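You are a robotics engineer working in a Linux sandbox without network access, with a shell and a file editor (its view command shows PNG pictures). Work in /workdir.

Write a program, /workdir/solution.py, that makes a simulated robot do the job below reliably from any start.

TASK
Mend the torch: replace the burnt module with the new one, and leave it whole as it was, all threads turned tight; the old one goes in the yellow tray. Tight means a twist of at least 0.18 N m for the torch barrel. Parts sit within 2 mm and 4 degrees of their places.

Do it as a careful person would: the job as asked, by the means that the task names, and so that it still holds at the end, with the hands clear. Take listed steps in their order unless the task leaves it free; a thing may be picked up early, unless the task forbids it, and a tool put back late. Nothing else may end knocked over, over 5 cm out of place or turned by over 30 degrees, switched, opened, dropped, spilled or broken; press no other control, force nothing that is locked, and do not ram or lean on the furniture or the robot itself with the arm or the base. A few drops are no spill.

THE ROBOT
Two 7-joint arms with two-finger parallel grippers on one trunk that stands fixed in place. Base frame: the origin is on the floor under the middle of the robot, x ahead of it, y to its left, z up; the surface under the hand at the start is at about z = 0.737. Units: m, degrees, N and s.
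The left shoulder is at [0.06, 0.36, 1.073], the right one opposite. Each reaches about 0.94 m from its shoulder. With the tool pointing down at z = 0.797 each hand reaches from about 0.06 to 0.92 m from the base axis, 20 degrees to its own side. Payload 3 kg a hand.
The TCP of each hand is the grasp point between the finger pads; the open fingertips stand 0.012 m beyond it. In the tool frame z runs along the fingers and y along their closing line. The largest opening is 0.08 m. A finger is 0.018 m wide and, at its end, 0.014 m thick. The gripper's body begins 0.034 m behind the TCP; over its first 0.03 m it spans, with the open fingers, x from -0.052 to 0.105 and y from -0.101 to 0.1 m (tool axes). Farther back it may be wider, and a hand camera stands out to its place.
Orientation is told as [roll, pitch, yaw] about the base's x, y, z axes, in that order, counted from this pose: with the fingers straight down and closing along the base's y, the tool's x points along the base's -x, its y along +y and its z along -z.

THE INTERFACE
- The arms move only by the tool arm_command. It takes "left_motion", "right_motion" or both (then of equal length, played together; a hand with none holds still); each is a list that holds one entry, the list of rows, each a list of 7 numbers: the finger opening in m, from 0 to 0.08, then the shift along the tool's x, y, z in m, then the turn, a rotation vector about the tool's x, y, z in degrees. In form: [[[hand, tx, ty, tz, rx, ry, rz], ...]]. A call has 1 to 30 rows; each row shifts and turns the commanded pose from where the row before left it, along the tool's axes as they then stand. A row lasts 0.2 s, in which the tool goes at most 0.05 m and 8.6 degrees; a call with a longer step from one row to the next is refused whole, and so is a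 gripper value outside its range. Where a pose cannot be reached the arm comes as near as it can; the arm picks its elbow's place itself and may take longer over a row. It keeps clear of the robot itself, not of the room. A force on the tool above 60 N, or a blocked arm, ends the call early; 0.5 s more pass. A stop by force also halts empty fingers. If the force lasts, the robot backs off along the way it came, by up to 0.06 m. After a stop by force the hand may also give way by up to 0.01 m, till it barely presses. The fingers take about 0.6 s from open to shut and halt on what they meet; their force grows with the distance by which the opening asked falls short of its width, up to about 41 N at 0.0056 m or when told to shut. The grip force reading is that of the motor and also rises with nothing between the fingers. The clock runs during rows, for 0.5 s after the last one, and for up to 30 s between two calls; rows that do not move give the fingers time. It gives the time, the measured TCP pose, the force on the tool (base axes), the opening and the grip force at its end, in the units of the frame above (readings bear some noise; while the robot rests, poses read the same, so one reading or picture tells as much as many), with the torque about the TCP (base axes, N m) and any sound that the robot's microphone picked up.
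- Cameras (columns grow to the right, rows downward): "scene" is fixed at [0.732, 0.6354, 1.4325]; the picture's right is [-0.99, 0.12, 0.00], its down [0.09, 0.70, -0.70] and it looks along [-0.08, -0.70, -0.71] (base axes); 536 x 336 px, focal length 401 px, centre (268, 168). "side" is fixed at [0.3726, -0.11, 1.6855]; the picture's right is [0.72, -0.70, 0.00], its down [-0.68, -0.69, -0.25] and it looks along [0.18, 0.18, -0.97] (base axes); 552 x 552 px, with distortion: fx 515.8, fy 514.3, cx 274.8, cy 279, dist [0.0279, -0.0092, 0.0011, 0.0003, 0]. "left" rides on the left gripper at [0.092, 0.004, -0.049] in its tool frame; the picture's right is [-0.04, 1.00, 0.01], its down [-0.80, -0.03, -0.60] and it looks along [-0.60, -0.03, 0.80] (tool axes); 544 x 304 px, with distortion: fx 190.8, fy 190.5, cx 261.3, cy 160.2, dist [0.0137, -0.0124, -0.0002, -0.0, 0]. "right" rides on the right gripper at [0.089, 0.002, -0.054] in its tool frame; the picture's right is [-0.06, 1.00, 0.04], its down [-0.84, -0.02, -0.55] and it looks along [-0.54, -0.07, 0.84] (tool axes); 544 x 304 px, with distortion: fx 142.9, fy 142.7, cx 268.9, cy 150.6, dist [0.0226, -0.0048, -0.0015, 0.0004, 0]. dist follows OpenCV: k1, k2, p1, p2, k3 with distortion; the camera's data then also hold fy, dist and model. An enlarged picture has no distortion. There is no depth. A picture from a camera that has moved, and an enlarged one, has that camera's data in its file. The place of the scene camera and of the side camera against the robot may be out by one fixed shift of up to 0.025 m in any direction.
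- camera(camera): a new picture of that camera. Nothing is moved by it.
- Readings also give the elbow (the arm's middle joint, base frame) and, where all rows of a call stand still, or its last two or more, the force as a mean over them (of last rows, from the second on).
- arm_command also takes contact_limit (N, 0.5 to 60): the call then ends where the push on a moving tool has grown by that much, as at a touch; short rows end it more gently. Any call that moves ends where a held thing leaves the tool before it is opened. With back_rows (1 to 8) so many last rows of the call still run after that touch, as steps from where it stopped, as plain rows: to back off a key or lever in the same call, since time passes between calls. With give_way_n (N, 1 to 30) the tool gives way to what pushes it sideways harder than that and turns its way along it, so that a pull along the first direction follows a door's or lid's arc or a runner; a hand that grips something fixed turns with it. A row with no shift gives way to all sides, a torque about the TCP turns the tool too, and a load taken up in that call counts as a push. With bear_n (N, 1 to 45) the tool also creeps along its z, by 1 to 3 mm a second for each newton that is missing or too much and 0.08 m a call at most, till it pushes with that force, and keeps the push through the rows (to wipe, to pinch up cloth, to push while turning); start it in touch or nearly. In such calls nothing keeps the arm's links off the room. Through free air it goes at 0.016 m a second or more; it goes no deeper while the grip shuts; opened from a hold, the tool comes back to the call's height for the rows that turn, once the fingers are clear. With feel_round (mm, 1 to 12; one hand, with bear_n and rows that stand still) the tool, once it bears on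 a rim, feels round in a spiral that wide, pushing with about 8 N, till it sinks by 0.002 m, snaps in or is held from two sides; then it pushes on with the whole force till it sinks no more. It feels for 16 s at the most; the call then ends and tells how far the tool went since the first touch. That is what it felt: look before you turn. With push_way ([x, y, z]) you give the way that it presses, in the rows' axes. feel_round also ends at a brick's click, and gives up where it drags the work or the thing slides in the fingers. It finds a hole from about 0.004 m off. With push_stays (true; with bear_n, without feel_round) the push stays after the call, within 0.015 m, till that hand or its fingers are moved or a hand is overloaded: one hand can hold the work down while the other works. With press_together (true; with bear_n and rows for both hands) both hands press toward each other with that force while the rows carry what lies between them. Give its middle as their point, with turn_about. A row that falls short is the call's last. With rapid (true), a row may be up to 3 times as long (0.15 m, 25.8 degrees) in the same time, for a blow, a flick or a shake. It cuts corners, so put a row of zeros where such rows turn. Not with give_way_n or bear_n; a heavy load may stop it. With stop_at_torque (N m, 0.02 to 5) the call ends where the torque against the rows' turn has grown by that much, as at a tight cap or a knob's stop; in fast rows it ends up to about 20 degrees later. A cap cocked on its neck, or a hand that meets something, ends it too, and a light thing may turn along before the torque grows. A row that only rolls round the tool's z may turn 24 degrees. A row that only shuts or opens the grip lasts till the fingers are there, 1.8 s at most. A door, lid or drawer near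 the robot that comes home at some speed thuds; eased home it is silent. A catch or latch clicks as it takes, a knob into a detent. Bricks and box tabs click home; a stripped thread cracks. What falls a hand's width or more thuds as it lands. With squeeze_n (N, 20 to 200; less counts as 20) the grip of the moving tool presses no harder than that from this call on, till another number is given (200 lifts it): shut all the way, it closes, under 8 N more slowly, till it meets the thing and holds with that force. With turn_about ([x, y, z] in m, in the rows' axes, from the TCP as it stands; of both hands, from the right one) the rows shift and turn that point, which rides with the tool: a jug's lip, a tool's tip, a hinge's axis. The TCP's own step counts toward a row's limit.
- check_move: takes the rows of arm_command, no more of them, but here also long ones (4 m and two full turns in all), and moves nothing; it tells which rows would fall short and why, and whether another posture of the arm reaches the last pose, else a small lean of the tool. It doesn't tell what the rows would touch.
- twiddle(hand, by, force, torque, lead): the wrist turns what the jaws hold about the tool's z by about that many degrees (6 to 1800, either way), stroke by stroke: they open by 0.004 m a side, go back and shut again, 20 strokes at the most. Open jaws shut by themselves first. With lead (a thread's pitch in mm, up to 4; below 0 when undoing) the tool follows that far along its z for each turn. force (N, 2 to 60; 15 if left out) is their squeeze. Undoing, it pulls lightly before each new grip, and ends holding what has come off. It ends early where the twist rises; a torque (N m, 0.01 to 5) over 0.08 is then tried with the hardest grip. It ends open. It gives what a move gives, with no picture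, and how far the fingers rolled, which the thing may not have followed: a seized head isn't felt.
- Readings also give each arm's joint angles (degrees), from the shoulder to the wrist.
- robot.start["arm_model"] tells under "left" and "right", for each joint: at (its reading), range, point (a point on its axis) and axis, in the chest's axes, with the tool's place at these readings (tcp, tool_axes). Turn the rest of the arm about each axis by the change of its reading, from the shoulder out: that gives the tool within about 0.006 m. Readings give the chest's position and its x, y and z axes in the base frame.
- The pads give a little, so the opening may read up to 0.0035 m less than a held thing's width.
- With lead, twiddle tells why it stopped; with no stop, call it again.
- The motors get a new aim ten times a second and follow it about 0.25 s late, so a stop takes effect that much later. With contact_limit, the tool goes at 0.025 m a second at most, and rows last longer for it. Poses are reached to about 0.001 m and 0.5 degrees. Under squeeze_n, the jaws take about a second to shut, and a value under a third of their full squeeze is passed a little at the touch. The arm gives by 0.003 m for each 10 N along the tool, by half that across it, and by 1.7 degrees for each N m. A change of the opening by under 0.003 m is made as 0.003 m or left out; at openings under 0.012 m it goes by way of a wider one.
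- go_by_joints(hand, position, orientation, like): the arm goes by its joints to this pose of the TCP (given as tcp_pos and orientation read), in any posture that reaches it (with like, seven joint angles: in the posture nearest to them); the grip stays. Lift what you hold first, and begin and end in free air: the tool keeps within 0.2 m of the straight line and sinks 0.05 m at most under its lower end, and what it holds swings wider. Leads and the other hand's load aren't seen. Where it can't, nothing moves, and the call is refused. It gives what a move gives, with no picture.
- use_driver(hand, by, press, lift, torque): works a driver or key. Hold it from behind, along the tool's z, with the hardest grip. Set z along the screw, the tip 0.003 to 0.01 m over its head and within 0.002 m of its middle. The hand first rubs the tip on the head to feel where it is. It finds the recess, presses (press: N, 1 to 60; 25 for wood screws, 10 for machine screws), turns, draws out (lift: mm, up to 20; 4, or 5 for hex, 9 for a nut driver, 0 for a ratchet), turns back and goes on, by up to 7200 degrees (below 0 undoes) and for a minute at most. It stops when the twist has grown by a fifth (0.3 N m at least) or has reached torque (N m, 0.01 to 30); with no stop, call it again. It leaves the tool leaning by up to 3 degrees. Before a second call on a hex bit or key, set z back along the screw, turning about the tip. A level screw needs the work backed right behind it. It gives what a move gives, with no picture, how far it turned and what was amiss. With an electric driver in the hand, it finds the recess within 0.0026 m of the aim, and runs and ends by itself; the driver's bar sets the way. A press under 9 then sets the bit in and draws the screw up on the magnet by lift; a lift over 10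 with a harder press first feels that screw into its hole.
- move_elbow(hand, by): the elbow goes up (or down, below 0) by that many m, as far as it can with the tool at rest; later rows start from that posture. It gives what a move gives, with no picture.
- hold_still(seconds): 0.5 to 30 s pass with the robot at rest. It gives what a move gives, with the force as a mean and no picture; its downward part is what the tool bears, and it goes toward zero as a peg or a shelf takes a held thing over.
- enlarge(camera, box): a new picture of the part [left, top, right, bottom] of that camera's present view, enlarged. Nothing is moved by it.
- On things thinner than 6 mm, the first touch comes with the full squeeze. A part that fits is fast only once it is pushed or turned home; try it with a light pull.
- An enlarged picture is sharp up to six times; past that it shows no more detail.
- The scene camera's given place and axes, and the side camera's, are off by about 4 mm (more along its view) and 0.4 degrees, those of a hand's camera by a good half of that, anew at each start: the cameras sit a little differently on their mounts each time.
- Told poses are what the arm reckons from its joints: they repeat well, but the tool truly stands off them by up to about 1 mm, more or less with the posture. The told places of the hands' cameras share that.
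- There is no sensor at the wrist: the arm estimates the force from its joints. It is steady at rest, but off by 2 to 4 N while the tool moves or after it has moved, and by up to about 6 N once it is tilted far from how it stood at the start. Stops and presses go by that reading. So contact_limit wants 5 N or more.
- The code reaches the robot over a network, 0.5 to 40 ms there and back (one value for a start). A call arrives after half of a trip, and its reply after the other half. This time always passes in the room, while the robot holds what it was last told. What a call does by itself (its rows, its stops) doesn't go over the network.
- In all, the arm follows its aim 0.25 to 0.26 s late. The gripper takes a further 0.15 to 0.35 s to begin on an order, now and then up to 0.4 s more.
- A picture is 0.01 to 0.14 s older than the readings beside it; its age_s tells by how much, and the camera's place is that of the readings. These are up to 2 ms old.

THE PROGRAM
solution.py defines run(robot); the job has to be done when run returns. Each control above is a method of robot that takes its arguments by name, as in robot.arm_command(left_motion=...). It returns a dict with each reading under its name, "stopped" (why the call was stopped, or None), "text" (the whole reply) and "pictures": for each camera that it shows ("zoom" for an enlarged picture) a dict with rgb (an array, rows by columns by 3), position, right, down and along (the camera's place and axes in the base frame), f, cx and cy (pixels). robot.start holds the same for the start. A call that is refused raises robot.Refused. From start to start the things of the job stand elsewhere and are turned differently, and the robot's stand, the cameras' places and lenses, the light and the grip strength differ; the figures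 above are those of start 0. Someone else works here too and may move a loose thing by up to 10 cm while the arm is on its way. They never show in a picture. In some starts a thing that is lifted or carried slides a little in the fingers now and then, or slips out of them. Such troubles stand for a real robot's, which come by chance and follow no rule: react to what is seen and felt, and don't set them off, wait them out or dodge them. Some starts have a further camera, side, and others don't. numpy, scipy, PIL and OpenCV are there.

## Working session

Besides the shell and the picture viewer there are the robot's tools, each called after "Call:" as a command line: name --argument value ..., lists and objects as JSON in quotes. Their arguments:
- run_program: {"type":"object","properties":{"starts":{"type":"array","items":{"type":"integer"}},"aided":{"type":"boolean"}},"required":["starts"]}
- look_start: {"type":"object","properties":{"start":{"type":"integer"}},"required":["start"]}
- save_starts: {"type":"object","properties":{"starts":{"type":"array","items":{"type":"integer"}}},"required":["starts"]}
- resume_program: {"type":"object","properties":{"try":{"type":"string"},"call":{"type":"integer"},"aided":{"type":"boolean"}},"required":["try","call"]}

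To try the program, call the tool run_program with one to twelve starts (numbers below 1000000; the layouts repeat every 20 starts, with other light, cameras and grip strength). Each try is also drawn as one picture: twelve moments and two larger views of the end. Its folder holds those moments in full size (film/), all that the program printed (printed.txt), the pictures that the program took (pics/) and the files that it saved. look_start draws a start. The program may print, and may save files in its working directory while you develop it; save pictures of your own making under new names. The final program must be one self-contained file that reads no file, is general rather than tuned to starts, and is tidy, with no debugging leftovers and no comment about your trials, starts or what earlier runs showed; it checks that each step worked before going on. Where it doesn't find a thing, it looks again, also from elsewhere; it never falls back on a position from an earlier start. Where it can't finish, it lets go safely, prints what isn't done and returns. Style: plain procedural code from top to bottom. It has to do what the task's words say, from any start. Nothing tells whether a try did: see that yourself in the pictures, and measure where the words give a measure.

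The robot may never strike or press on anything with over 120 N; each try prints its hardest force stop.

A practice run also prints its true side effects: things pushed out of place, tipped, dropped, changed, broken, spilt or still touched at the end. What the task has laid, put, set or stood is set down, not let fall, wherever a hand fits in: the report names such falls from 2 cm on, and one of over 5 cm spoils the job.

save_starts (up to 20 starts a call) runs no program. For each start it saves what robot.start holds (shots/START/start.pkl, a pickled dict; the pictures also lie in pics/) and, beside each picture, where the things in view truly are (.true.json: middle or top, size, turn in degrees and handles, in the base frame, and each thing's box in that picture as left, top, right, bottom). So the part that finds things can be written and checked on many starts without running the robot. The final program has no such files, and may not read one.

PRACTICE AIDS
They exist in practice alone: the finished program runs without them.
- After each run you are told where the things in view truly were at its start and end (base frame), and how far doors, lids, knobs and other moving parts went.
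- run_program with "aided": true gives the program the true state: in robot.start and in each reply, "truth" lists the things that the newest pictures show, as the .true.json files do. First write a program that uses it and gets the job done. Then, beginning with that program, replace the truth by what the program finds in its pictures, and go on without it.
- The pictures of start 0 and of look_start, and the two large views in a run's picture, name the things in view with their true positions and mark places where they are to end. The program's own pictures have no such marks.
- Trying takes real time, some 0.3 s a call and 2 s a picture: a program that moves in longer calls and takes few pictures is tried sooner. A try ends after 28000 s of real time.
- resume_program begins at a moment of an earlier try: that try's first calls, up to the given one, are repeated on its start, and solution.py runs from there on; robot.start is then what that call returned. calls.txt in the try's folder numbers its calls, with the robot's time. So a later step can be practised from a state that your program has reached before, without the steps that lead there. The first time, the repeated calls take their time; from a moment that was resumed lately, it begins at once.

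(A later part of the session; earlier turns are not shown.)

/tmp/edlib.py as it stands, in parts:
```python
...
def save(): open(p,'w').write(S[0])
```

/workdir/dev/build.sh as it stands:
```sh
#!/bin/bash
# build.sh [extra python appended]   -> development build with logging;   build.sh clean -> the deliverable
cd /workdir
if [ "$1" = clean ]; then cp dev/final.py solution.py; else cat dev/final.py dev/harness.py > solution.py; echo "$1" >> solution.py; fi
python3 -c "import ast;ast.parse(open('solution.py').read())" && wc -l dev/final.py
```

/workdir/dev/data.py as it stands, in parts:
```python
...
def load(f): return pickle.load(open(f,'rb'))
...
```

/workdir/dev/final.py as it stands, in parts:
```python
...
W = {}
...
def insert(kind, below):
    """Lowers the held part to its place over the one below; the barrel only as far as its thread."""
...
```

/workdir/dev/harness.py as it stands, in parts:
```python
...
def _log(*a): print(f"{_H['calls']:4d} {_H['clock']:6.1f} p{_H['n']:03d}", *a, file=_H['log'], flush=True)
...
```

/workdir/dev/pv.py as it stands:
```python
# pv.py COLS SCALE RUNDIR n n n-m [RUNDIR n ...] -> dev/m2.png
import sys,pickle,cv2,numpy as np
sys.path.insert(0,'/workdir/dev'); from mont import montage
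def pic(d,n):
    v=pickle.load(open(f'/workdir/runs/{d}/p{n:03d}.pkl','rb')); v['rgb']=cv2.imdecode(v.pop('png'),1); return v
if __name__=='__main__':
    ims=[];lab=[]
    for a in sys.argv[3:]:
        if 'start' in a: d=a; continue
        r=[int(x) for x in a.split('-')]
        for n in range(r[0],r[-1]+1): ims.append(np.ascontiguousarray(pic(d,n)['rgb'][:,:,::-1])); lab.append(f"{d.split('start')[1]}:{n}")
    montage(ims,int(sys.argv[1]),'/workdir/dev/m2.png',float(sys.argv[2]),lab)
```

```bash
cd /workdir; sed -n 780,1124p dev/final.py
```

```text
    """Measures how the held part sits in the fingers, since it may have slid."""
    part, axes = carried(pose()), tool_axes(pose())
    kind = part["kind"]
    centres = part["centre"] + lattice(0.012 * UP, [0.01, 0, 0.024], 0.0015) @ axes.T
    leans = [turn(a * axes[:, 1]) @ part["axis"] for a in np.radians(range(-24, 25, 8))]
    view = picture(part["centre"], size(kind, "radius") + 0.025)
    fit = refine(kind, [view], part["centre"], part["axis"], [0.002, 0.002, 0.002, 0.03])
    for ways, slack, margin in (([part["axis"]], 0.03, 0.06), (leans, 0.1, 0.15)):
        rival = measure(kind, [view], centres, ways, [0.005, 0.005, 0.005, slack])
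        if rival["support"] > max(fit["support"], 0.9 * SURE) + margin:
            fit = rival
    if fit["support"] < 0.6 * SURE or W["reading"]["left_grip_width"] < 2 * size(kind, "radius") - 0.004:
        raise RuntimeError(f"the {kind} has slipped")
    W["held"] = in_tool(fit)


def pick(kind):
    """Takes a part and lifts it a little. The grip counts as failed until the part is seen in the fingers."""
    W["failed_grips"].append(grip_pose(PARTS[kind]))
    reach_for(kind, W["failed_grips"][-1])
    shut_on(kind)
    part = PARTS.pop(kind)
    W["held"] = in_tool(part)
    move([pose() + 0.03 * RISE], 0.004)
    check_hold()
    if carried(pose())["centre"][2] < part["centre"][2] + 0.005:
        W["held"], PARTS[kind] = None, part
        raise RuntimeError(f"the {kind} did not come up with the hand")
    W["failed_grips"].pop()


def holding_pose(place, yaw, pitches=PITCH_RANGE):
    """The hand's pose at which the held part rests on this place, as upright as may be."""
    goal = np.array([0, 0, 0, 0, np.clip(lean(W["held"]["axis"]), *pitches), yaw])
    part = carried(goal)
    goal[:3] = place + extent(part, -UP) * UP - part["centre"]
    return goal


def lower(place, yaw, pitches=PITCH_RANGE):
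    """Carries the held part over a place and lowers it till it bears. Gives by how much it stands too high."""
    travel(holding_pose(place, yaw, pitches))
    check_hold()
    goal = holding_pose(place, yaw, pitches)
    settle(goal + (pose()[2] - goal[2]) * RISE)
    if not move([pose() - (pose()[2] - goal[2] + 0.008) * RISE], 0.002, contact_limit=6):
        raise RuntimeError(f"the {W['held']['kind']} met nothing to stand on")
    return pose()[2] - goal[2]


def release():
    """Opens the fingers and draws them back. Gives the pose in which the part was left."""
    part, W["held"] = W["held"] and carried(pose()), None
    grip(W["reading"]["left_grip_width"] + 0.014)
    move([pose() - [*(0.035 * tool_axes(pose())[:, 2]), 0, 0, 0]], 0.01)
    return part


def leave():
    """Lets go of the held part and finds how it stands."""
    part = release()
    PARTS[part["kind"]] = part
    fit = examine(part)
    if fit["support"] < 0.8 * SURE:
        raise RuntimeError(f"the {part['kind']} did not stay where it was put")
    PARTS[part["kind"]] = fit


def free_spot():
    """A bare place near the torch, well off other things, and a yaw at which to set the held part there."""
    kind = W["held"]["kind"]
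    places = lattice(np.array([*W["seat"][:2], W["table"]]), [0.19, 0.29, 0], 0.02)
    room = look_up(CELL * ndimage.distance_transform_edt(W["bare"] & (ground() == 0)), places)
    places, room = places[room > size(kind, "radius") + 0.012], room[room > size(kind, "radius") + 0.012]
    if not len(places):
        raise RuntimeError(f"there is no room for the {kind}")
    merits = 15 * np.minimum(room, 0.07) - 2 * apart(places, W["seat"]) - apart(places, pose())
    merits -= 10 * np.maximum(np.abs(apart(places, W["shoulder"]) - 0.56) - 0.17, 0)
    for other in (W["tray"], *PARTS.values()):
        merits += 8 * np.minimum(apart(places, other["centre"]), 0.13) * (apart(other["centre"], W["seat"]) > 0.03)
    offsets = np.array([holding_pose(np.zeros(3), yaw) for yaw in YAWS])
    poses = (np.pad(places, ((0, 0), (0, 3)))[:, None] + offsets).reshape(-1, 6)
    turning = np.abs(YAWS + 100) / 50 if offsets[0, 4] > 25 else np.abs(YAWS - WORK_YAW) / 1000
    goal = best_pose(poses, (merits[:, None] - turning).ravel(), kind)
    return np.array([*carried(goal)["centre"][:2], W["table"]]), goal[5]


def set_aside():
    place, yaw = free_spot()
    if lower(place, yaw) > 0.008:
        W["bare"] &= apart(GRID, place) > 0.04
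        raise RuntimeError("something lies on the place that was free")
    leave()


def stand_up(kind, least=0.92):
    """Sets a fallen part down again and again, each time more upright."""
    for _ in range(5):
        if PARTS[kind]["axis"][2] > least:
            return
        pick(kind)
        set_aside()
    raise RuntimeError(f"the {kind} could not be stood up")


def set_down_anyhow():
    """Sets down what may still be in the fingers, allowing for it to hang lower than it did."""
    if W["held"]:
        grip(0)
        if W["reading"]["left_grip_width"] > 0.005:
            W["held"]["centre"][2] += 0.025
            travel(holding_pose(*free_spot()))
            move([pose() - (pose()[2] - W["table"] - 0.01) * RISE], 0.003, contact_limit=6)


def attempt(step, *arguments):
    """Runs a step, and tells whether it went through."""
    try:
        step(*arguments)
    except (RuntimeError, W["robot"].Refused) as trouble:
        print("Trouble:", trouble)
        return False
    return True


# ---------------------------------------------------------------- the job

def case_follows():
    """Lifts the gripped barrel a little, and tells whether the front of the case rose with it."""
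    lift = 0.008
    front = lattice(W["seat"] + np.array([-0.028, 0, -0.016]) * W["scale"], [0, 0.015, 0.008], 0.0007)

    def tint(view, points):
        colours = cv2.remap(np.float32(view["rgb"]), np.float32(project(view, points)[None]), None, cv2.INTER_LINEAR)[0]
        redness = colours[:, 0] - colours[:, 1]
        return unit(redness - redness.mean())

    before, start = tint(picture(front.mean(0), 0.03), front), pose()
    move([start + lift * RISE], 0.002)
    view = picture(front.mean(0), 0.03)
    return before @ tint(view, front + (pose() - start)[:3]) > max(0.5, before @ tint(view, front))


def take_barrel(goal, yaw):
    """Takes a fresh grip on the barrel, true to its axis, with the hand at this yaw."""
    goal = np.array([*goal[:5], yaw])
    grip(2 * size("barrel", "radius") + 0.014)
    move([goal])
    settle(goal)
    shut_on("barrel")


def roll_to(yaw, **options):
    return command([[0, 0, 0, 0, 0, 0, (pose()[5] - yaw) / 10]] * 10, **options)


def unscrew():
    """Turns the barrel until it lifts off without the case, and ends holding it.

    A barrel that has fallen on its thread catches there until it is turned in a little."""
    grip_height = (SHAPES["barrel"]["hold"] + 3) / 1000
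    goal = reach_for("barrel", np.array([*PARTS["barrel"]["centre"], 0, 0, WORK_YAW]) + grip_height * RISE)
    for strokes in (8 if W["screwed"] else 0, 0, 4, 0, 4):
        for stroke in range(strokes):
            take_barrel(goal, -130)
            if roll_to(15, stop_at_torque=0.6 if stroke else 2):
                break
        if not strokes:
            take_barrel(goal, -45)
            roll_to(-135, stop_at_torque=TWIST)
            roll_to(15, stop_at_torque=0.6)
        W["screwed"] = False
        lift_off = at_home("barrel")["centre"][2] + 0.006 * W["scale"]
        held = in_tool(dict(PARTS["barrel"], centre=np.maximum(PARTS["barrel"]["centre"], [-9, -9, lift_off])))
        if not case_follows():
            W["held"] = held
            del PARTS["barrel"]
            return check_hold()
        move([pose() + (goal - pose()) * RISE], 0.002, contact_limit=10)
    raise RuntimeError("the barrel does not come off")


def in_tray(part):
    beyond = beyond_rim(part["centre"][:2] - W["tray"]["centre"], W["tray"]["yaw"])
    return beyond < -0.01 and part["centre"][2] < W["table"] + 0.025


def discard():
    """Sets the held burnt module in the tray, which may have been moved since it was seen."""
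    for height, slack in ((0.08, 0.012), (0.08, 0.018), (0.2, 0.018), (0.08, 0.018), (0.08, 0.025)):
        place, yaw = np.array([*W["tray"]["centre"], W["table"] + 0.004]), W["tray"]["yaw"]
        skews = np.array([-20, 0, 20] * 2)
        yaws = yaw + skews + np.repeat([0, -180 if yaw > -30 else 180], 3)
        poses = np.array([holding_pose(place, option, (0, 0)) for option in yaws])
        goal = best_pose(poses, -np.abs(skews) / 200 - np.abs(yaws + 45) ** 2 / 40000, "burnt module")
        travel(goal + height * RISE)
        tray = find_tray([picture(place, 0.2)], apart(GRID, place) < 0.13)
        W["tray"] = tray or W["tray"]
        if tray and apart(tray["centre"], place) < slack:
            if lower(place, goal[5], (0, 0)) > 0.008:
                break
            leave()
            if in_tray(PARTS["burnt module"]):
                return
            break
    raise RuntimeError("the burnt module did not get into the tray")


def seated(kind):
    miss = PARTS[kind]["centre"] - at_home(kind)["centre"]
    return np.linalg.norm(miss[:2]) < 0.0035 and abs(miss[2]) < 0.002 and PARTS[kind]["axis"][2] > np.cos(np.radians(4))


def insert(kind, below):
    """Lowers the held part to its place over the one below; the barrel only as far as its thread."""
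    place = np.array([*below["centre"][:2], at_home(kind)["centre"][2] + size(kind, "foot")])
    goal = best_pose(np.array([holding_pose(place, yaw) for yaw in YAWS]), -np.abs(YAWS - WORK_YAW) / 200, kind)
    for nudge in ((0, 0, 0), (0.0012, 0, 0), (-0.0012, 0, 0), (0, 0.0012, 0), (0, -0.0012, 0)):
        high = lower(place + nudge, goal[5])
        if kind == "new module" and 0.003 < high < 0.012:
            high -= pose()[2]
            command([[0] * 7] * 3, bear_n=8, feel_round=4)
            high += pose()[2]
        if high < (0.012 if kind == "barrel" else 0.002):
            return
    raise RuntimeError(f"the {kind} does not go into its place")


def tighten():
    """Screws the barrel down until the twist is met twice over, the second time at once."""
    W.update(held=None, screwed=True)
    PARTS["barrel"] = at_home("barrel")
    goal = np.array([*PARTS["barrel"]["centre"], 0, 0, WORK_YAW]) + 0.018 * RISE
    take_barrel(goal + 0.004 * RISE, WORK_YAW)
    for _ in range(5):
        reply = W["reading"] = W["robot"].twiddle(hand="left", by=1500, force=25, lead=2, torque=TWIST)
        W["opening"] = min(0.08, reply["left_grip_width"])
        move([goal])
        if "rose to the torque" in (reply["stopped"] or "") and abs(reply["fingers rolled"]) < 20:
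            release()
            PARTS["barrel"] = examine(PARTS["barrel"])
            if seated("barrel"):
                return
            break
    raise RuntimeError("the barrel did not screw down tight")


def inner_parts():
    return ["new module", *(["optics"] if "optics" in PARTS else ["reflector", "lens"])]


def clear_away(kinds):
    """Sets aside those of these parts that lie on something or near the seat, or crowd a lower part."""
    for kind in sorted(kinds, key=lambda name: -PARTS[name]["centre"][2]):
        part = PARTS[kind]
        lower_parts = PARTS.keys() & inner_parts() if kind == "barrel" else []
        room = apart(np.array([W["seat"], *(PARTS[name]["centre"] for name in lower_parts)]), part["centre"]).min()
        if room < 3.1 * size(kind, "radius") or part["centre"][2] - extent(part, -UP) > W["table"] + 0.012:
            pick(kind)
            set_aside()


def mend():
    """Does whatever is still to do, as the parts now lie."""
    inner, done = inner_parts(), 0
    while done < len(inner) and seated(inner[done]):
        done += 1
    if on_axis(PARTS["barrel"]):
        unscrew()
        set_aside()
    clear_away(["barrel", *inner[done:]])
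    to_set_down = not W["discarded"] and len(W["failed_grips"]) < 3
    if to_set_down or not in_tray(PARTS["burnt module"]):
        stand_up("burnt module", -0.5)
        pick("burnt module")
        discard()
        W["discarded"] = True
    if not done:
        seat = examine(at_home("seat"))
        if seat["support"] < 0.6 * SURE:
            raise RuntimeError("the seat is not clear")
        W["seat"] = seat["centre"]
    for k, kind in list(enumerate(inner))[done:]:
        stand_up(kind)
        pick(kind)
        insert(kind, PARTS[inner[k - 1]] if k else at_home("seat"))
        leave()
        if not seated(kind):
            raise RuntimeError(f"the {kind} does not sit right")
    stand_up("barrel")
    pick("barrel")
    insert("barrel", at_home("seat"))
    tighten()


def report_undone():
    print("Not done: the torch is not closed tight over the new module.")
    for kind in inner_parts():
        if kind not in PARTS or not seated(kind):
            print(f"Not done: the {kind} was not seen in its place.")
    if not (W["tray"] and "burnt module" in PARTS and in_tray(PARTS["burnt module"])):
        print("Not done: the burnt module was not seen in the tray.")


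def make_ready(robot):
    """Notes where the left shoulder is, and how the left camera sits on its hand."""
    start = robot.start
    PARTS.clear()
    W.update(robot=robot, reading=start, opening=0.08, held=None, screwed=True, seat=None, tray=None,
             discarded=False, fitted={}, failed_grips=[], table=ROUGH_TABLE, scale=1.0, mount_error=np.zeros(6),
             shoulder=np.add(start["chest position"], start["arm_model"]["left"]["point"][0]))
    camera, here = start["pictures"]["left"], pose()
    W["camera"] = dict(camera, position=(camera["position"] - here[:3]) @ tool_axes(here),
                       **{way: camera[way] @ tool_axes(here) for way in ("right", "down", "along")})


def park_right_arm():
    rise(0.34, "right")
    move([[0.36, -0.56, 1.12, 0, 0, -20]], 0.04, "right")


def look_and_mend():
    if W["seat"] is None:
        gauge_torch()
    missing = look_round()
    trim_map()
    if missing:
        if "barrel" in PARTS and not on_axis(PARTS["barrel"]):
            clear_away([kind for kind in PARTS if "module" not in kind])
        raise RuntimeError(f"the {missing} was not found")
    mend()


def run(robot):
    make_ready(robot)
    attempt(park_right_arm)
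    for _ in range(10):
        if attempt(look_and_mend):
            print("The torch is mended and the burnt module is in the tray.")
            break
        attempt(set_down_anyhow)
        attempt(release)
    else:
        report_undone()
    attempt(rise, 0.34)
```

```bash
cd /workdir; cat dev/ctx.sh; cat dev/sumlog.sh; cat dev/harness.py; ls runs | tail -12
```

```text
#!/bin/bash
# ctx.sh RUNDIR FROMCALL TOCALL -> condensed log
awk -v a=$2 -v b=$3 '$1>=a && $1<=b' /workdir/runs/$1/log.txt | grep -v "a7 HELD\|carry top" | awk '!(/measure v3 a1/ && last ~ /measure v3/ && $1==lc) {print} {last=$0; lc=$1}' | sed 's/measure //; s/ unreach.*//; s/true tilt/tt/; s/np.float64//; s/stopped in row/row/' | cut -c1-5,13-165
#!/bin/bash
# sumlog.sh RUN -> troubles per start
for d in /workdir/runs/$1_start*; do echo "== $(basename $d) elbows $(grep -c ' elbow ' $d/log.txt)"; grep "PRINT\|STAGED\|SOUND\|Traceback\|Error" $d/log.txt | cut -c1-${2:-130}; done


# ================= development harness (not part of the final program)
import pickle as _pk, time as _tm, traceback as _tb, io as _io, contextlib as _cx
_H = dict(T={}, n=0, calls=0, clock=0, picks=0, armed=None, log=None)
_NAME = {'barrel':'torch barrel','optics':'torch reflector','reflector':'torch reflector','lens':'torch lens','new module':'new module','burnt module':'burnt module','seat':'torch case'}
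def _log(*a): print(f"{_H['calls']:4d} {_H['clock']:6.1f} p{_H['n']:03d}", *a, file=_H['log'], flush=True)
def _r(x, k=1000, d=1): return str(np.round(np.array(x) * k, d).tolist()).replace(', ', ' ')
class _Robot:
    def __init__(s, r): s.r = r; s.start = r.start; s.Refused = r.Refused; s.note(r.start)
    def note(s, r):
        _H['clock'] = r.get('clock', _H['clock'])
        T = r.get('truth') or []
        for o in (T['things'] if isinstance(T, dict) else T):
            if o['name'] == 'leaflet' and abs(o['centre'][1] - .08) > .25: continue
            _H['T'][o['name']] = {**_H['T'].get(o['name'], {}), **o}
    def __getattr__(s, name):
        def call(**kw):
            if name == 'arm_command' and _H['armed'] is not None and W['held'] and 'left_motion' in kw:
                rows = kw['left_motion'][0]; d = np.cumsum([np.linalg.norm(r[1:4]) for r in rows])
                if d[-1] >= _H['armed']:
                    k = int(np.argmax(d >= _H['armed'])); _H['armed'] = None; w = min(.08, W['reading']['left_grip_width'] + .008)
                    rows = rows[:k] + [[w] + r[1:] for r in rows[k:k + 3]]
                    _H['calls'] += 1; r = s.r.arm_command(**dict(kw, left_motion=[rows])); s.note(r); _log('STAGED DROP', W['held']['kind'], r['left_tcp_pos'])
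                    return dict(r, stopped='staged: the held thing left the tool', left_grip_width=w)
                _H['armed'] -= d[-1]
            _H['calls'] += 1; r = getattr(s.r, name)(**kw); s.note(r)
            if name == 'enlarge':
                _H['n'] += 1; z = dict(r['pictures']['zoom']); r['pictures']['zoom']['n'] = _H['n']
                z.update(png=cv2.imencode('.png', z.pop('rgb'))[1], n=_H['n'], truth=dict(_H['T']), pose=pose(), W={k: W.get(k) for k in ('scale','mount_error','seat','table','held','tray')})
                _pk.dump(z, open(f"p{_H['n']:03d}.pkl", 'wb'))
            if name == 'move_elbow': _log('elbow', r['left_joint angles'], r['stopped'])
            if name == 'twiddle': _log('twiddle', r['fingers rolled'], r['strokes'], r['stopped'], r['left_orientation'])
            if name == 'check_move' and 'every row' not in r['text']: _H['unreach'] = _H.get('unreach', 0) + 1
            if name == 'arm_command' and r['stopped'] and kw.get('contact_limit') != 6: _log('STOP', r['stopped'][:75], r['left_tcp_pos'], r['left_orientation'], r['left_wrist_force'])
            if name == 'arm_command' and 'feel_round' in kw: _log('FEEL', r['stopped'])
            for k, v in r.items():
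                if 'sound' in k or 'heard' in k: _log('SOUND', k, v)
            return r
        return call
def _fit(f):
    o = _H['T'].get(_NAME[f['kind']]); t = f"{f['kind']} sup {f.get('support', 0):.2f} at {_r(f['centre'] - [0, 0, W['table']])} tilt {np.degrees(np.arccos(np.clip(f['axis'][2], -1, 1))):.1f}"
    if W.get('seat') is not None and apart(f['centre'], W['seat']) < .01: t += f" home {_r(f['centre'] - at_home(f['kind'])['centre'])}"
    return t + (f" | err {_r(f['centre'] - o['centre'])} true tilt {o.get('tilt')}" if o else '')
def _wrap(name, after):
    f = globals()[name]
    def g(*a, **k):
        t = _tm.process_time(); r = f(*a, **k); m = after(r, *a, **k)
        if m is not None: _log(name, m, f'({_tm.process_time() - t:.0f}s)' if _tm.process_time() - t > 3 else '')
        return r
    globals()[name] = g
def _took(r, *a):
    _H['picks'] += 1
    for n, d in _DROPS(_H['rng']):
        if n == _H['picks']: _H['armed'] = d
_wrap('measure', lambda r, kind, views, c, axes, *a, **k: f"v{len(views)} a{len(axes)} {'HELD ' if W['held'] else ''}" + _fit(r))
_wrap('sweep', lambda r, kind, views, c, axes, *a: f"{kind} {len(c)}x{len(axes)} " + ' '.join(f"{_r(p[0] - [0, 0, W['table']], d=0)}:{p[2]:.2f}" for p in r) if len(views) > 3 else None)
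_wrap('gauge_torch', lambda r: f"scale {W['scale']:.3f} table {W['table']:.4f} true {_H['T'].get('new module', {}).get('foot_top_z')} seat {_r(W['seat'])} mount {_r(W['mount_error'])}")
_wrap('find_tray', lambda r, *a: f"{r} true {[_H['T'].get('yellow tray', {}).get(k) for k in ('centre', 'yaw')]}")
_wrap('best_pose', lambda r, p, m, kind: f"{kind} {_r(r[:3] - [0, 0, W['table']], d=0)} {_r(r[3:], 1, 0)} unreach {_H.get('unreach', 0)}")
_wrap('lower', lambda r, *a: f"high {r * 1000:.1f} F {W['reading']['left_wrist_force']}")
_wrap('shut_on', lambda r, kind: None if kind == 'barrel' and pose()[5] < -90 else f"{kind} dw {(W['reading']['left_grip_width'] - 2 * size(kind, 'radius')) * 1000:.1f}")
_wrap('check_hold', lambda r: f"in hand {_r(W['held']['centre'])} lean {lean(W['held']['axis']):.1f}")
_wrap('case_follows', lambda r: r)
def _roll(r, *a, **k):
    F = W['reading']['left_wrist_force']; b, c = _H['T'].get('torch barrel', {}), _H['T'].get('torch case', {})
    return f"{a} stop {r} F {np.hypot(*F[:2]):.0f} {F[2]:.0f} M {W['reading']['left_moment'][2]} B {b.get('yaw')} {b.get('tilt')} C {c.get('tilt')}"
_wrap('roll_to', _roll)
_wrap('move', lambda r, g, *a, **k: f"carry top {(max(p[2] for p in g) - W['table']) * 1000:.0f} end {(g[-1][2] - W['table']) * 1000:.0f}" if W['held'] and len(g) > 2 else None)
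_wrap('trim_map', lambda r: _pk.dump(dict(heights=W['heights'], bare=W['bare'], ground=ground(), parts=PARTS, truth=_H['T']), open(f"map{_H['n']:03d}.pkl", 'wb')) or list(PARTS))
_wrap('pick', _took); _wrap('unscrew', _took)
_run = run
def run(robot):
    _H['log'] = open('log.txt', 'w'); rb = _Robot(robot); seed = int(abs(sum(robot.start['left_joint angles'] + robot.start['left_tcp_pos'])) * 1e4 + robot.start['pictures'].get('left', {'f': 0})['f'] * 100)
    _H['rng'] = seed; out = print
    globals()['print'] = lambda *a, **k: out(*a, **k) if k else (_log('PRINT', *a), out(*[str(x)[:70] for x in a]))
    try: _run(rb)
    except Exception: _log(_tb.format_exc()); out(_tb.format_exc()[-300:])
    _log('END', {n: (o.get('centre'), o.get('tilt')) for n, o in _H['T'].items() if n in _NAME.values()})
def _DROPS(seed): return []
037_start60
037_start61
038_start58
039_start52
040_start56
040_start57
040_start61
040_start62
040_start63
040_start64
040_start65
040_start66
```

```bash
cd /workdir; dev/sumlog.sh 040 200
```

```text
== 040_start56 elbows 1
 311  494.4 p074 PRINT The torch is mended and the burnt module is in the tray.
== 040_start57 elbows 2
 326  530.9 p076 PRINT The torch is mended and the burnt module is in the tray.
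== 040_start61 elbows 3
 320  528.1 p076 PRINT The torch is mended and the burnt module is in the tray.
== 040_start62 elbows 1
 308  491.7 p074 PRINT The torch is mended and the burnt module is in the tray.
== 040_start63 elbows 8
 231  290.2 p056 PRINT Trouble: stopped in row 5 (left hand): the held thing left the tool; the commanded pose is now the measured one
 305  391.4 p081 PRINT Trouble: the fingers did not get round the new module
 474  719.2 p129 PRINT The torch is mended and the burnt module is in the tray.
== 040_start64 elbows 2
 325  521.9 p076 PRINT The torch is mended and the burnt module is in the tray.
== 040_start65 elbows 3
 277  350.1 p068 PRINT Trouble: the barrel is not where it was
 373  555.7 p096 PRINT The torch is mended and the burnt module is in the tray.
== 040_start66 elbows 1
 308  491.8 p074 PRINT The torch is mended and the burnt module is in the tray.
```

```bash
cd /workdir; dev/ctx.sh 040_start63 215 420
```

```text
 216 p053 v3 a1 seat sup 0.63 at [516.9 59.1 44.1] tilt 0.0 home [0.4 0.6 -0.0] | err [-0.1 0.1 14.4] tt 0 
 218 p053 best_pose new module [507.0 -80.0 23.0] [0.0 0.0 -10.0]
 220 p054 v1 a1 new module sup 0.84 at [508.4 -80.4 13.8] tilt 0.3 | err [0.4 -0.4 -1.0] tt 0 
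 222 p055 v1 a1 new module sup 0.87 at [508.3 -79.8 14.5] tilt 0.2 | err [0.3 0.2 -0.2] tt 0 
 226 p055 shut_on new module dw -1.1 
 228 p056 v1 a1 HELD new module sup 0.84 at [508.9 -79.0 44.9] tilt 0.0 | err [0.9 -0.0 0.1] tt 0 
 228 p056 check_hold in hand [0.2 0.2 9.5] lean -0.0 
 230 p056 best_pose new module [517.0 59.0 67.0] [0.0 -0.0 -20.0]
 231 p056 STOP row 5 (left hand): the held thing left the tool; the commanded p [0.5137, 0.0058, 0.8261] [-0.1, 0.1, -16.3] [2.1, -0.5, -1.0]
 231 p056 PRINT Trouble: row 5 (left hand): the held thing left the tool; the commanded pose is now the measured one
 262 p065 find_tray {'centre': array([0.405, 0.055]), 'yaw': 18, 'support': (0.7256441243543494)} true [[0.41, 0.055, 0.744], 113.0] 
 269 p068 v3 a1 barrel sup 0.63 at [396.5 -141.6 31.2] tilt 0.2 | err [0.5 -0.6 0.4] tt 0 
 277 p071 v3 a1 optics sup 0.71 at [416.1 197.7 15.0] tilt 0.4 | err [0.1 -0.3 0.3] tt 0 
 284 p073 elbow [4.8, 15.8, 33.2, 144.6, -22.3, 23.3, -87.6] None
 285 p074 v3 a1 burnt module sup 0.71 at [403.4 55.5 17.6] tilt 0.1 | err [-0.6 -0.5 -0.1] tt 0 
 285 p074 sweep new module 29359x1 [539.0 -33.0 14.0]:0.87 [517.0 57.0 63.0]:0.50 [554.0 104.0 14.0]:0.34 [517.0 54.0 93.0]:0.33 
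 293 p077 v3 a1 new module sup 0.78 at [540.0 -33.7 14.6] tilt 0.2 | err [-0.0 0.3 -0.2] tt 0 
 293 p077 trim_map ['barrel', 'optics', 'burnt module', 'new module'] 
 299 p080 v3 a1 seat sup 0.61 at [516.8 59.3 44.5] tilt 0.0 home [-0.0 0.2 0.4] | err [-0.2 0.3 14.8] tt 0 
 301 p080 best_pose new module [540.0 -34.0 24.0] [0.0 0.0 0.0]
 304 p081 v1 a1 new module sup 0.83 at [540.0 -33.5 13.9] tilt 0.1 | err [-0.0 0.5 -0.8] tt 0 
 305 p081 STOP row 29 (left hand): the force on the tool changed by as much as  [0.5407, -0.0336, 0.7679] [-0.1, 0.1, 0.0] [-0.3, -1.7, 0.6]
 305 p081 PRINT Trouble: the fingers did not get round the new module
 320 p084 elbow [-0.3, -25.2, 31.3, 142.8, 19.1, 74.2, 14.2] None
 336 p090 find_tray {'centre': array([0.405, 0.055]), 'yaw': 18, 'support': (0.7291468681539756)} true [[0.41, 0.055, 0.744], 113.0] 
 343 p092 elbow [27.5, 31.4, 29.3, 114.8, -23.6, 39.4, -73.4] None
 344 p093 v3 a1 barrel sup 0.72 at [396.5 -141.7 30.6] tilt 0.1 | err [0.5 -0.7 -0.1] tt 0 
 352 p096 v3 a1 optics sup 0.73 at [416.2 197.8 14.6] tilt 0.3 | err [0.2 -0.2 -0.1] tt 0 
 356 p097 elbow [11.8, 14.7, 26.9, 144.7, -17.5, 22.8, -5.9] None
 360 p099 v3 a1 burnt module sup 0.73 at [403.8 55.7 17.7] tilt 0.3 | err [-0.2 -0.3 -0.0] tt 0 
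 367 p102 v3 a1 new module sup 0.02 at [551.7 -16.9 13.8] tilt 2.6 | err [89.7 66.1 -0.9] tt 0 
 367 p102 v3 a300 new module sup 0.13 at [523.2 -16.7 21.4] tilt 93.6 | err [61.2 66.3 6.7] tt 0 (8s)
 367 p102 sweep new module 29411x1 [462.0 -83.0 14.0]:0.87 [517.0 57.0 61.0]:0.49 [517.0 54.0 81.0]:0.34 [464.0 49.0 14.0]:0.33 
 374 p104 elbow [22.1, 32.7, 25.9, 115.5, -23.0, 37.1, -82.0] None
 375 p105 v3 a1 new module sup 0.61 at [461.9 -83.6 16.1] tilt 0.9 | err [-0.1 -0.6 1.4] tt 0 
 375 p105 trim_map ['barrel', 'optics', 'burnt module', 'new module'] 
 382 p108 v3 a1 seat sup 0.60 at [516.8 59.3 44.4] tilt 0.0 home [-0.0 0.0 -0.1] | err [-0.2 0.3 14.7] tt 0 
 384 p108 best_pose new module [462.0 -84.0 25.0] [0.0 0.0 -145.0]
 387 p109 v1 a1 new module sup 0.91 at [461.8 -83.7 14.2] tilt 0.3 | err [-0.2 -0.7 -0.6] tt 0 
 389 p110 v1 a1 new module sup 0.78 at [461.6 -83.8 14.4] tilt 0.2 | err [-0.4 -0.8 -0.3] tt 0 
 390 p110 shut_on new module dw -0.9 
 392 p111 v1 a1 HELD new module sup 0.83 at [461.8 -83.4 43.7] tilt 0.2 | err [-0.2 -0.4 0.0] tt 0 
 392 p111 check_hold in hand [0.2 -0.1 8.5] lean -0.0 
 394 p111 best_pose new module [517.0 59.0 67.0] [0.0 -0.0 -20.0]
 396 p112 v1 a1 HELD new module sup 0.84 at [516.0 59.3 79.5] tilt 0.0 home [-0.8 0.0 21.4] | err [0.0 -0.7 -0.3] tt 0 
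 396 p112 check_hold in hand [0.6 -0.4 13.0] lean -0.3 
 400 p112 lower high -0.1 F [1.9, -0.6, -0.7] 
 409 p115 v3 a1 new module sup 0.81 at [516.6 59.5 58.1] tilt 0.5 home [-0.2 0.1 0.1] | err [-0.4 -0.5 0.4] tt 0 
 411 p115 best_pose optics [416.0 198.0 17.0] [0.0 0.0 -95.0]
 414 p116 v1 a1 optics sup 0.88 at [416.1 196.7 13.7] tilt 0.2 | err [0.1 -1.3 -1.1] tt 0 
 416 p117 v1 a1 optics sup 0.92 at [416.4 197.1 14.1] tilt 0.5 | err [0.4 -0.9 -0.6] tt 0 
 419 p117 shut_on optics dw -1.5 
```

```bash
cd /workdir; grep -n "gauge_torch" runs/040_start63/log.txt; sed -n '304,310p' runs/040_start63/calls.txt | cut -c1-400; python3 - <<'E'
import pickle
for n in range(78,104):
    z=pickle.load(open(f'/workdir/runs/040_start63/p{n:03d}.pkl','rb'))
    print(n, z['truth']['new module']['centre'], z['truth']['new module'].get('tilt'), [round(x,3) for x in z['pose']])
print({k:(v['centre'],v.get('size')) for k,v in z['truth'].items()})
E
python3 dev/pv.py 3 0.5 040_start63 75 77 81 86 88 89
```

```text
9:  36   33.6 p011 gauge_torch scale 0.966 table 0.7333 true [0.734, 0.761] seat [516.4 58.5 777.4] mount [-0.1 0.8 0.8 0.5 1.5 -1.2] 
304 385.0 s enlarge
305 391.4 s arm_command
306 392.6 s arm_command
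307 393.9 s arm_command
308 396.2 s arm_command
309 396.2 s check_move
310 400.1 s arm_command
78 [0.54, -0.034, 0.748] 0 [np.float64(0.517), np.float64(0.059), np.float64(0.848), np.float64(0.2), np.float64(-0.2), np.float64(24.9)]
79 [0.54, -0.034, 0.748] 0 [np.float64(0.517), np.float64(0.059), np.float64(0.847), np.float64(-0.2), np.float64(0.1), np.float64(-59.7)]
80 [0.54, -0.034, 0.748] 0 [np.float64(0.517), np.float64(0.059), np.float64(0.848), np.float64(0.0), np.float64(0.1), np.float64(-145.3)]
81 [0.54, -0.034, 0.748] 0 [np.float64(0.54), np.float64(-0.033), np.float64(0.898), np.float64(-0.2), np.float64(0.1), np.float64(0.0)]
82 [0.462, -0.083, 0.748] 0 [np.float64(0.547), np.float64(0.079), np.float64(1.043), np.float64(0.2), np.float64(5.0), np.float64(-130.1)]
83 [0.462, -0.083, 0.748] 0 [np.float64(0.546), np.float64(0.298), np.float64(1.044), np.float64(-0.2), np.float64(5.1), np.float64(-114.8)]
84 [0.462, -0.083, 0.748] 0 [np.float64(0.377), np.float64(0.32), np.float64(1.042), np.float64(-0.1), np.float64(9.9), np.float64(-70.2)]
85 [0.462, -0.083, 0.748] 0 [np.float64(0.357), np.float64(0.139), np.float64(1.044), np.float64(-0.1), np.float64(14.8), np.float64(-5.1)]
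86 [0.462, -0.083, 0.748] 0 [np.float64(0.397), np.float64(-0.001), np.float64(1.043), np.float64(-0.3), np.float64(5.2), np.float64(-89.7)]
87 [0.462, -0.083, 0.748] 0 [np.float64(0.356), np.float64(-0.139), np.float64(1.044), np.float64(0.0), np.float64(14.8), np.float64(-10.2)]
88 [0.462, -0.083, 0.748] 0 [np.float64(0.417), np.float64(-0.26), np.float64(1.043), np.float64(0.0), np.float64(10.2), np.float64(40.1)]
89 [0.462, -0.083, 0.748] 0 [np.float64(0.556), np.float64(-0.101), np.float64(1.044), np.float64(0.0), np.float64(20.0), np.float64(49.8)]
90 [0.462, -0.083, 0.748] 0 [np.float64(0.557), np.float64(0.097), np.float64(1.043), np.float64(-0.1), np.float64(15.0), np.float64(54.9)]
91 [0.462, -0.083, 0.748] 0 [np.float64(0.398), np.float64(-0.14), np.float64(0.848), np.float64(-0.1), np.float64(0.0), np.float64(25.2)]
92 [0.462, -0.083, 0.748] 0 [np.float64(0.397), np.float64(-0.141), np.float64(0.851), np.float64(0.2), np.float64(0.3), np.float64(-60.0)]
93 [0.462, -0.083, 0.748] 0 [np.float64(0.397), np.float64(-0.142), np.float64(0.85), np.float64(0.2), np.float64(0.0), np.float64(-145.1)]
94 [0.462, -0.083, 0.748] 0 [np.float64(0.416), np.float64(0.197), np.float64(0.899), np.float64(0.2), np.float64(0.0), np.float64(-145.1)]
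95 [0.462, -0.083, 0.748] 0 [np.float64(0.416), np.float64(0.197), np.float64(0.893), np.float64(-0.1), np.float64(0.3), np.float64(-59.6)]
96 [0.462, -0.083, 0.748] 0 [np.float64(0.416), np.float64(0.197), np.float64(0.9), np.float64(0.0), np.float64(0.2), np.float64(25.1)]
97 [0.462, -0.083, 0.748] 0 [np.float64(0.403), np.float64(0.055), np.float64(0.831), np.float64(0.1), np.float64(0.2), np.float64(25.0)]
98 [0.462, -0.083, 0.748] 0 [np.float64(0.404), np.float64(0.055), np.float64(0.83), np.float64(0.2), np.float64(-0.2), np.float64(-60.0)]
99 [0.462, -0.083, 0.748] 0 [np.float64(0.404), np.float64(0.056), np.float64(0.83), np.float64(0.0), np.float64(0.0), np.float64(-145.1)]
100 [0.462, -0.083, 0.748] 0 [np.float64(0.541), np.float64(-0.033), np.float64(0.993), np.float64(-0.1), np.float64(0.0), np.float64(-145.1)]
101 [0.462, -0.083, 0.748] 0 [np.float64(0.539), np.float64(-0.035), np.float64(0.995), np.float64(-0.3), np.float64(-0.2), np.float64(-59.8)]
102 [0.462, -0.083, 0.748] 0 [np.float64(0.54), np.float64(-0.033), np.float64(0.994), np.float64(0.1), np.float64(-0.2), np.float64(25.0)]
103 [0.462, -0.083, 0.748] 0 [np.float64(0.462), np.float64(-0.084), np.float64(0.83), np.float64(0.1), np.float64(-0.2), np.float64(24.9)]
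{'new module': ([0.462, -0.083, 0.748], [0.028, 0.028, 0.027]), 'torch reflector': ([0.416, 0.198, 0.748], [0.041, 0.041, 0.027]), 'torch lens': ([0.416, 0.198, 0.764], [0.041, 0.041, 0.017]), 'torch barrel': ([0.396, -0.141, 0.764], [0.054, 0.054, 0.059]), 'burnt module': ([0.404, 0.056, 0.751], [0.028, 0.028, 0.027]), 'yellow tray': ([0.41, 0.055, 0.744], [0.109, 0.082, 0.021]), 'tumbler': ([0.515, 0.282, 0.78], [0.08, 0.078, 0.092]), 'wire': ([0.446, 0.453, 0.823], None), 'torch case': ([0.517, 0.059, 0.763], [0.066, 0.054, 0.045]), 'leaflet': ([0.701, 0.019, 0.867], [0.42, 0.193, 0.265]), 'tea jar': ([0.752, -0.348, 0.785], [0.072, 0.072, 0.101]), 'red lock peg': ([0.443, 0.426, 0.755], [0.013, 0.013, 0.029]), 'thick yellow wire': ([0.444, 0.453, 0.763], [0.007, 0.005, 0.051]), 'flat brown box left lid wing': ([0.396, -0.418, 0.736], None), 'flat brown box back wall': ([0.504, -0.52, 0.736], None), 'flat brown box': ([0.503, -0.623, 0.736], [0.193, 0.163, 0.003]), 'flat brown box lid': ([0.504, -0.422, 0.736], None), 'flat brown box lid flap': ([0.504, -0.328, 0.736], None), 'flat brown box front wall': ([0.503, -0.726, 0.736], None), 'flat brown box left back ear': ([0.386, -0.52, 0.736], None), 'flat brown box right lid wing': ([0.612, -0.419, 0.736], None), 'thick grey wire': ([0.444, 0.48, 0.763], [0.007, 0.005, 0.051])}
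```

View /workdir/dev/m2.png

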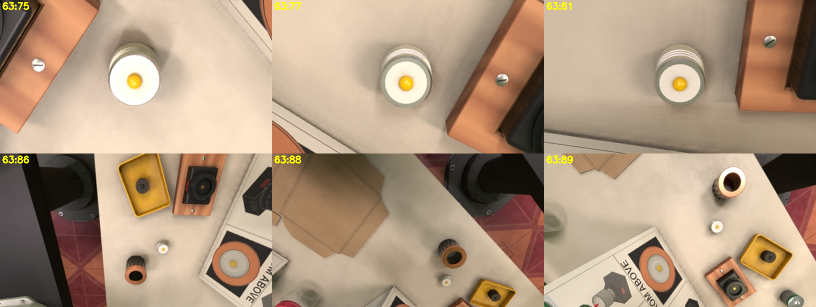

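```bash
cd /workdir; python3 - <<'E'
import sys
sys.path.insert(0,'/workdir/dev'); from edlib import *
rep('''    except (RuntimeError, W["robot"].Refused) as trouble:
        print("Trouble:", trouble)''','''    except Exception as trouble:
        print("Trouble:", trouble)''',1)
save()
E
cat >> dev/harness.py <<'E'
_attempt = attempt
def attempt(step, *arguments):
    def logged(*a):
        try: step(*a)
        except RuntimeError: raise
        except Exception: _log('Traceback', _tb.format_exc()); raise
    return _attempt(logged, *arguments)
E
dev/build.sh; python3 -m pyflakes dev/final.py 2>&1 | head; awk 'length>120' dev/final.py
```

```text
1124 dev/final.py
python3.13: No module named pyflakes
```

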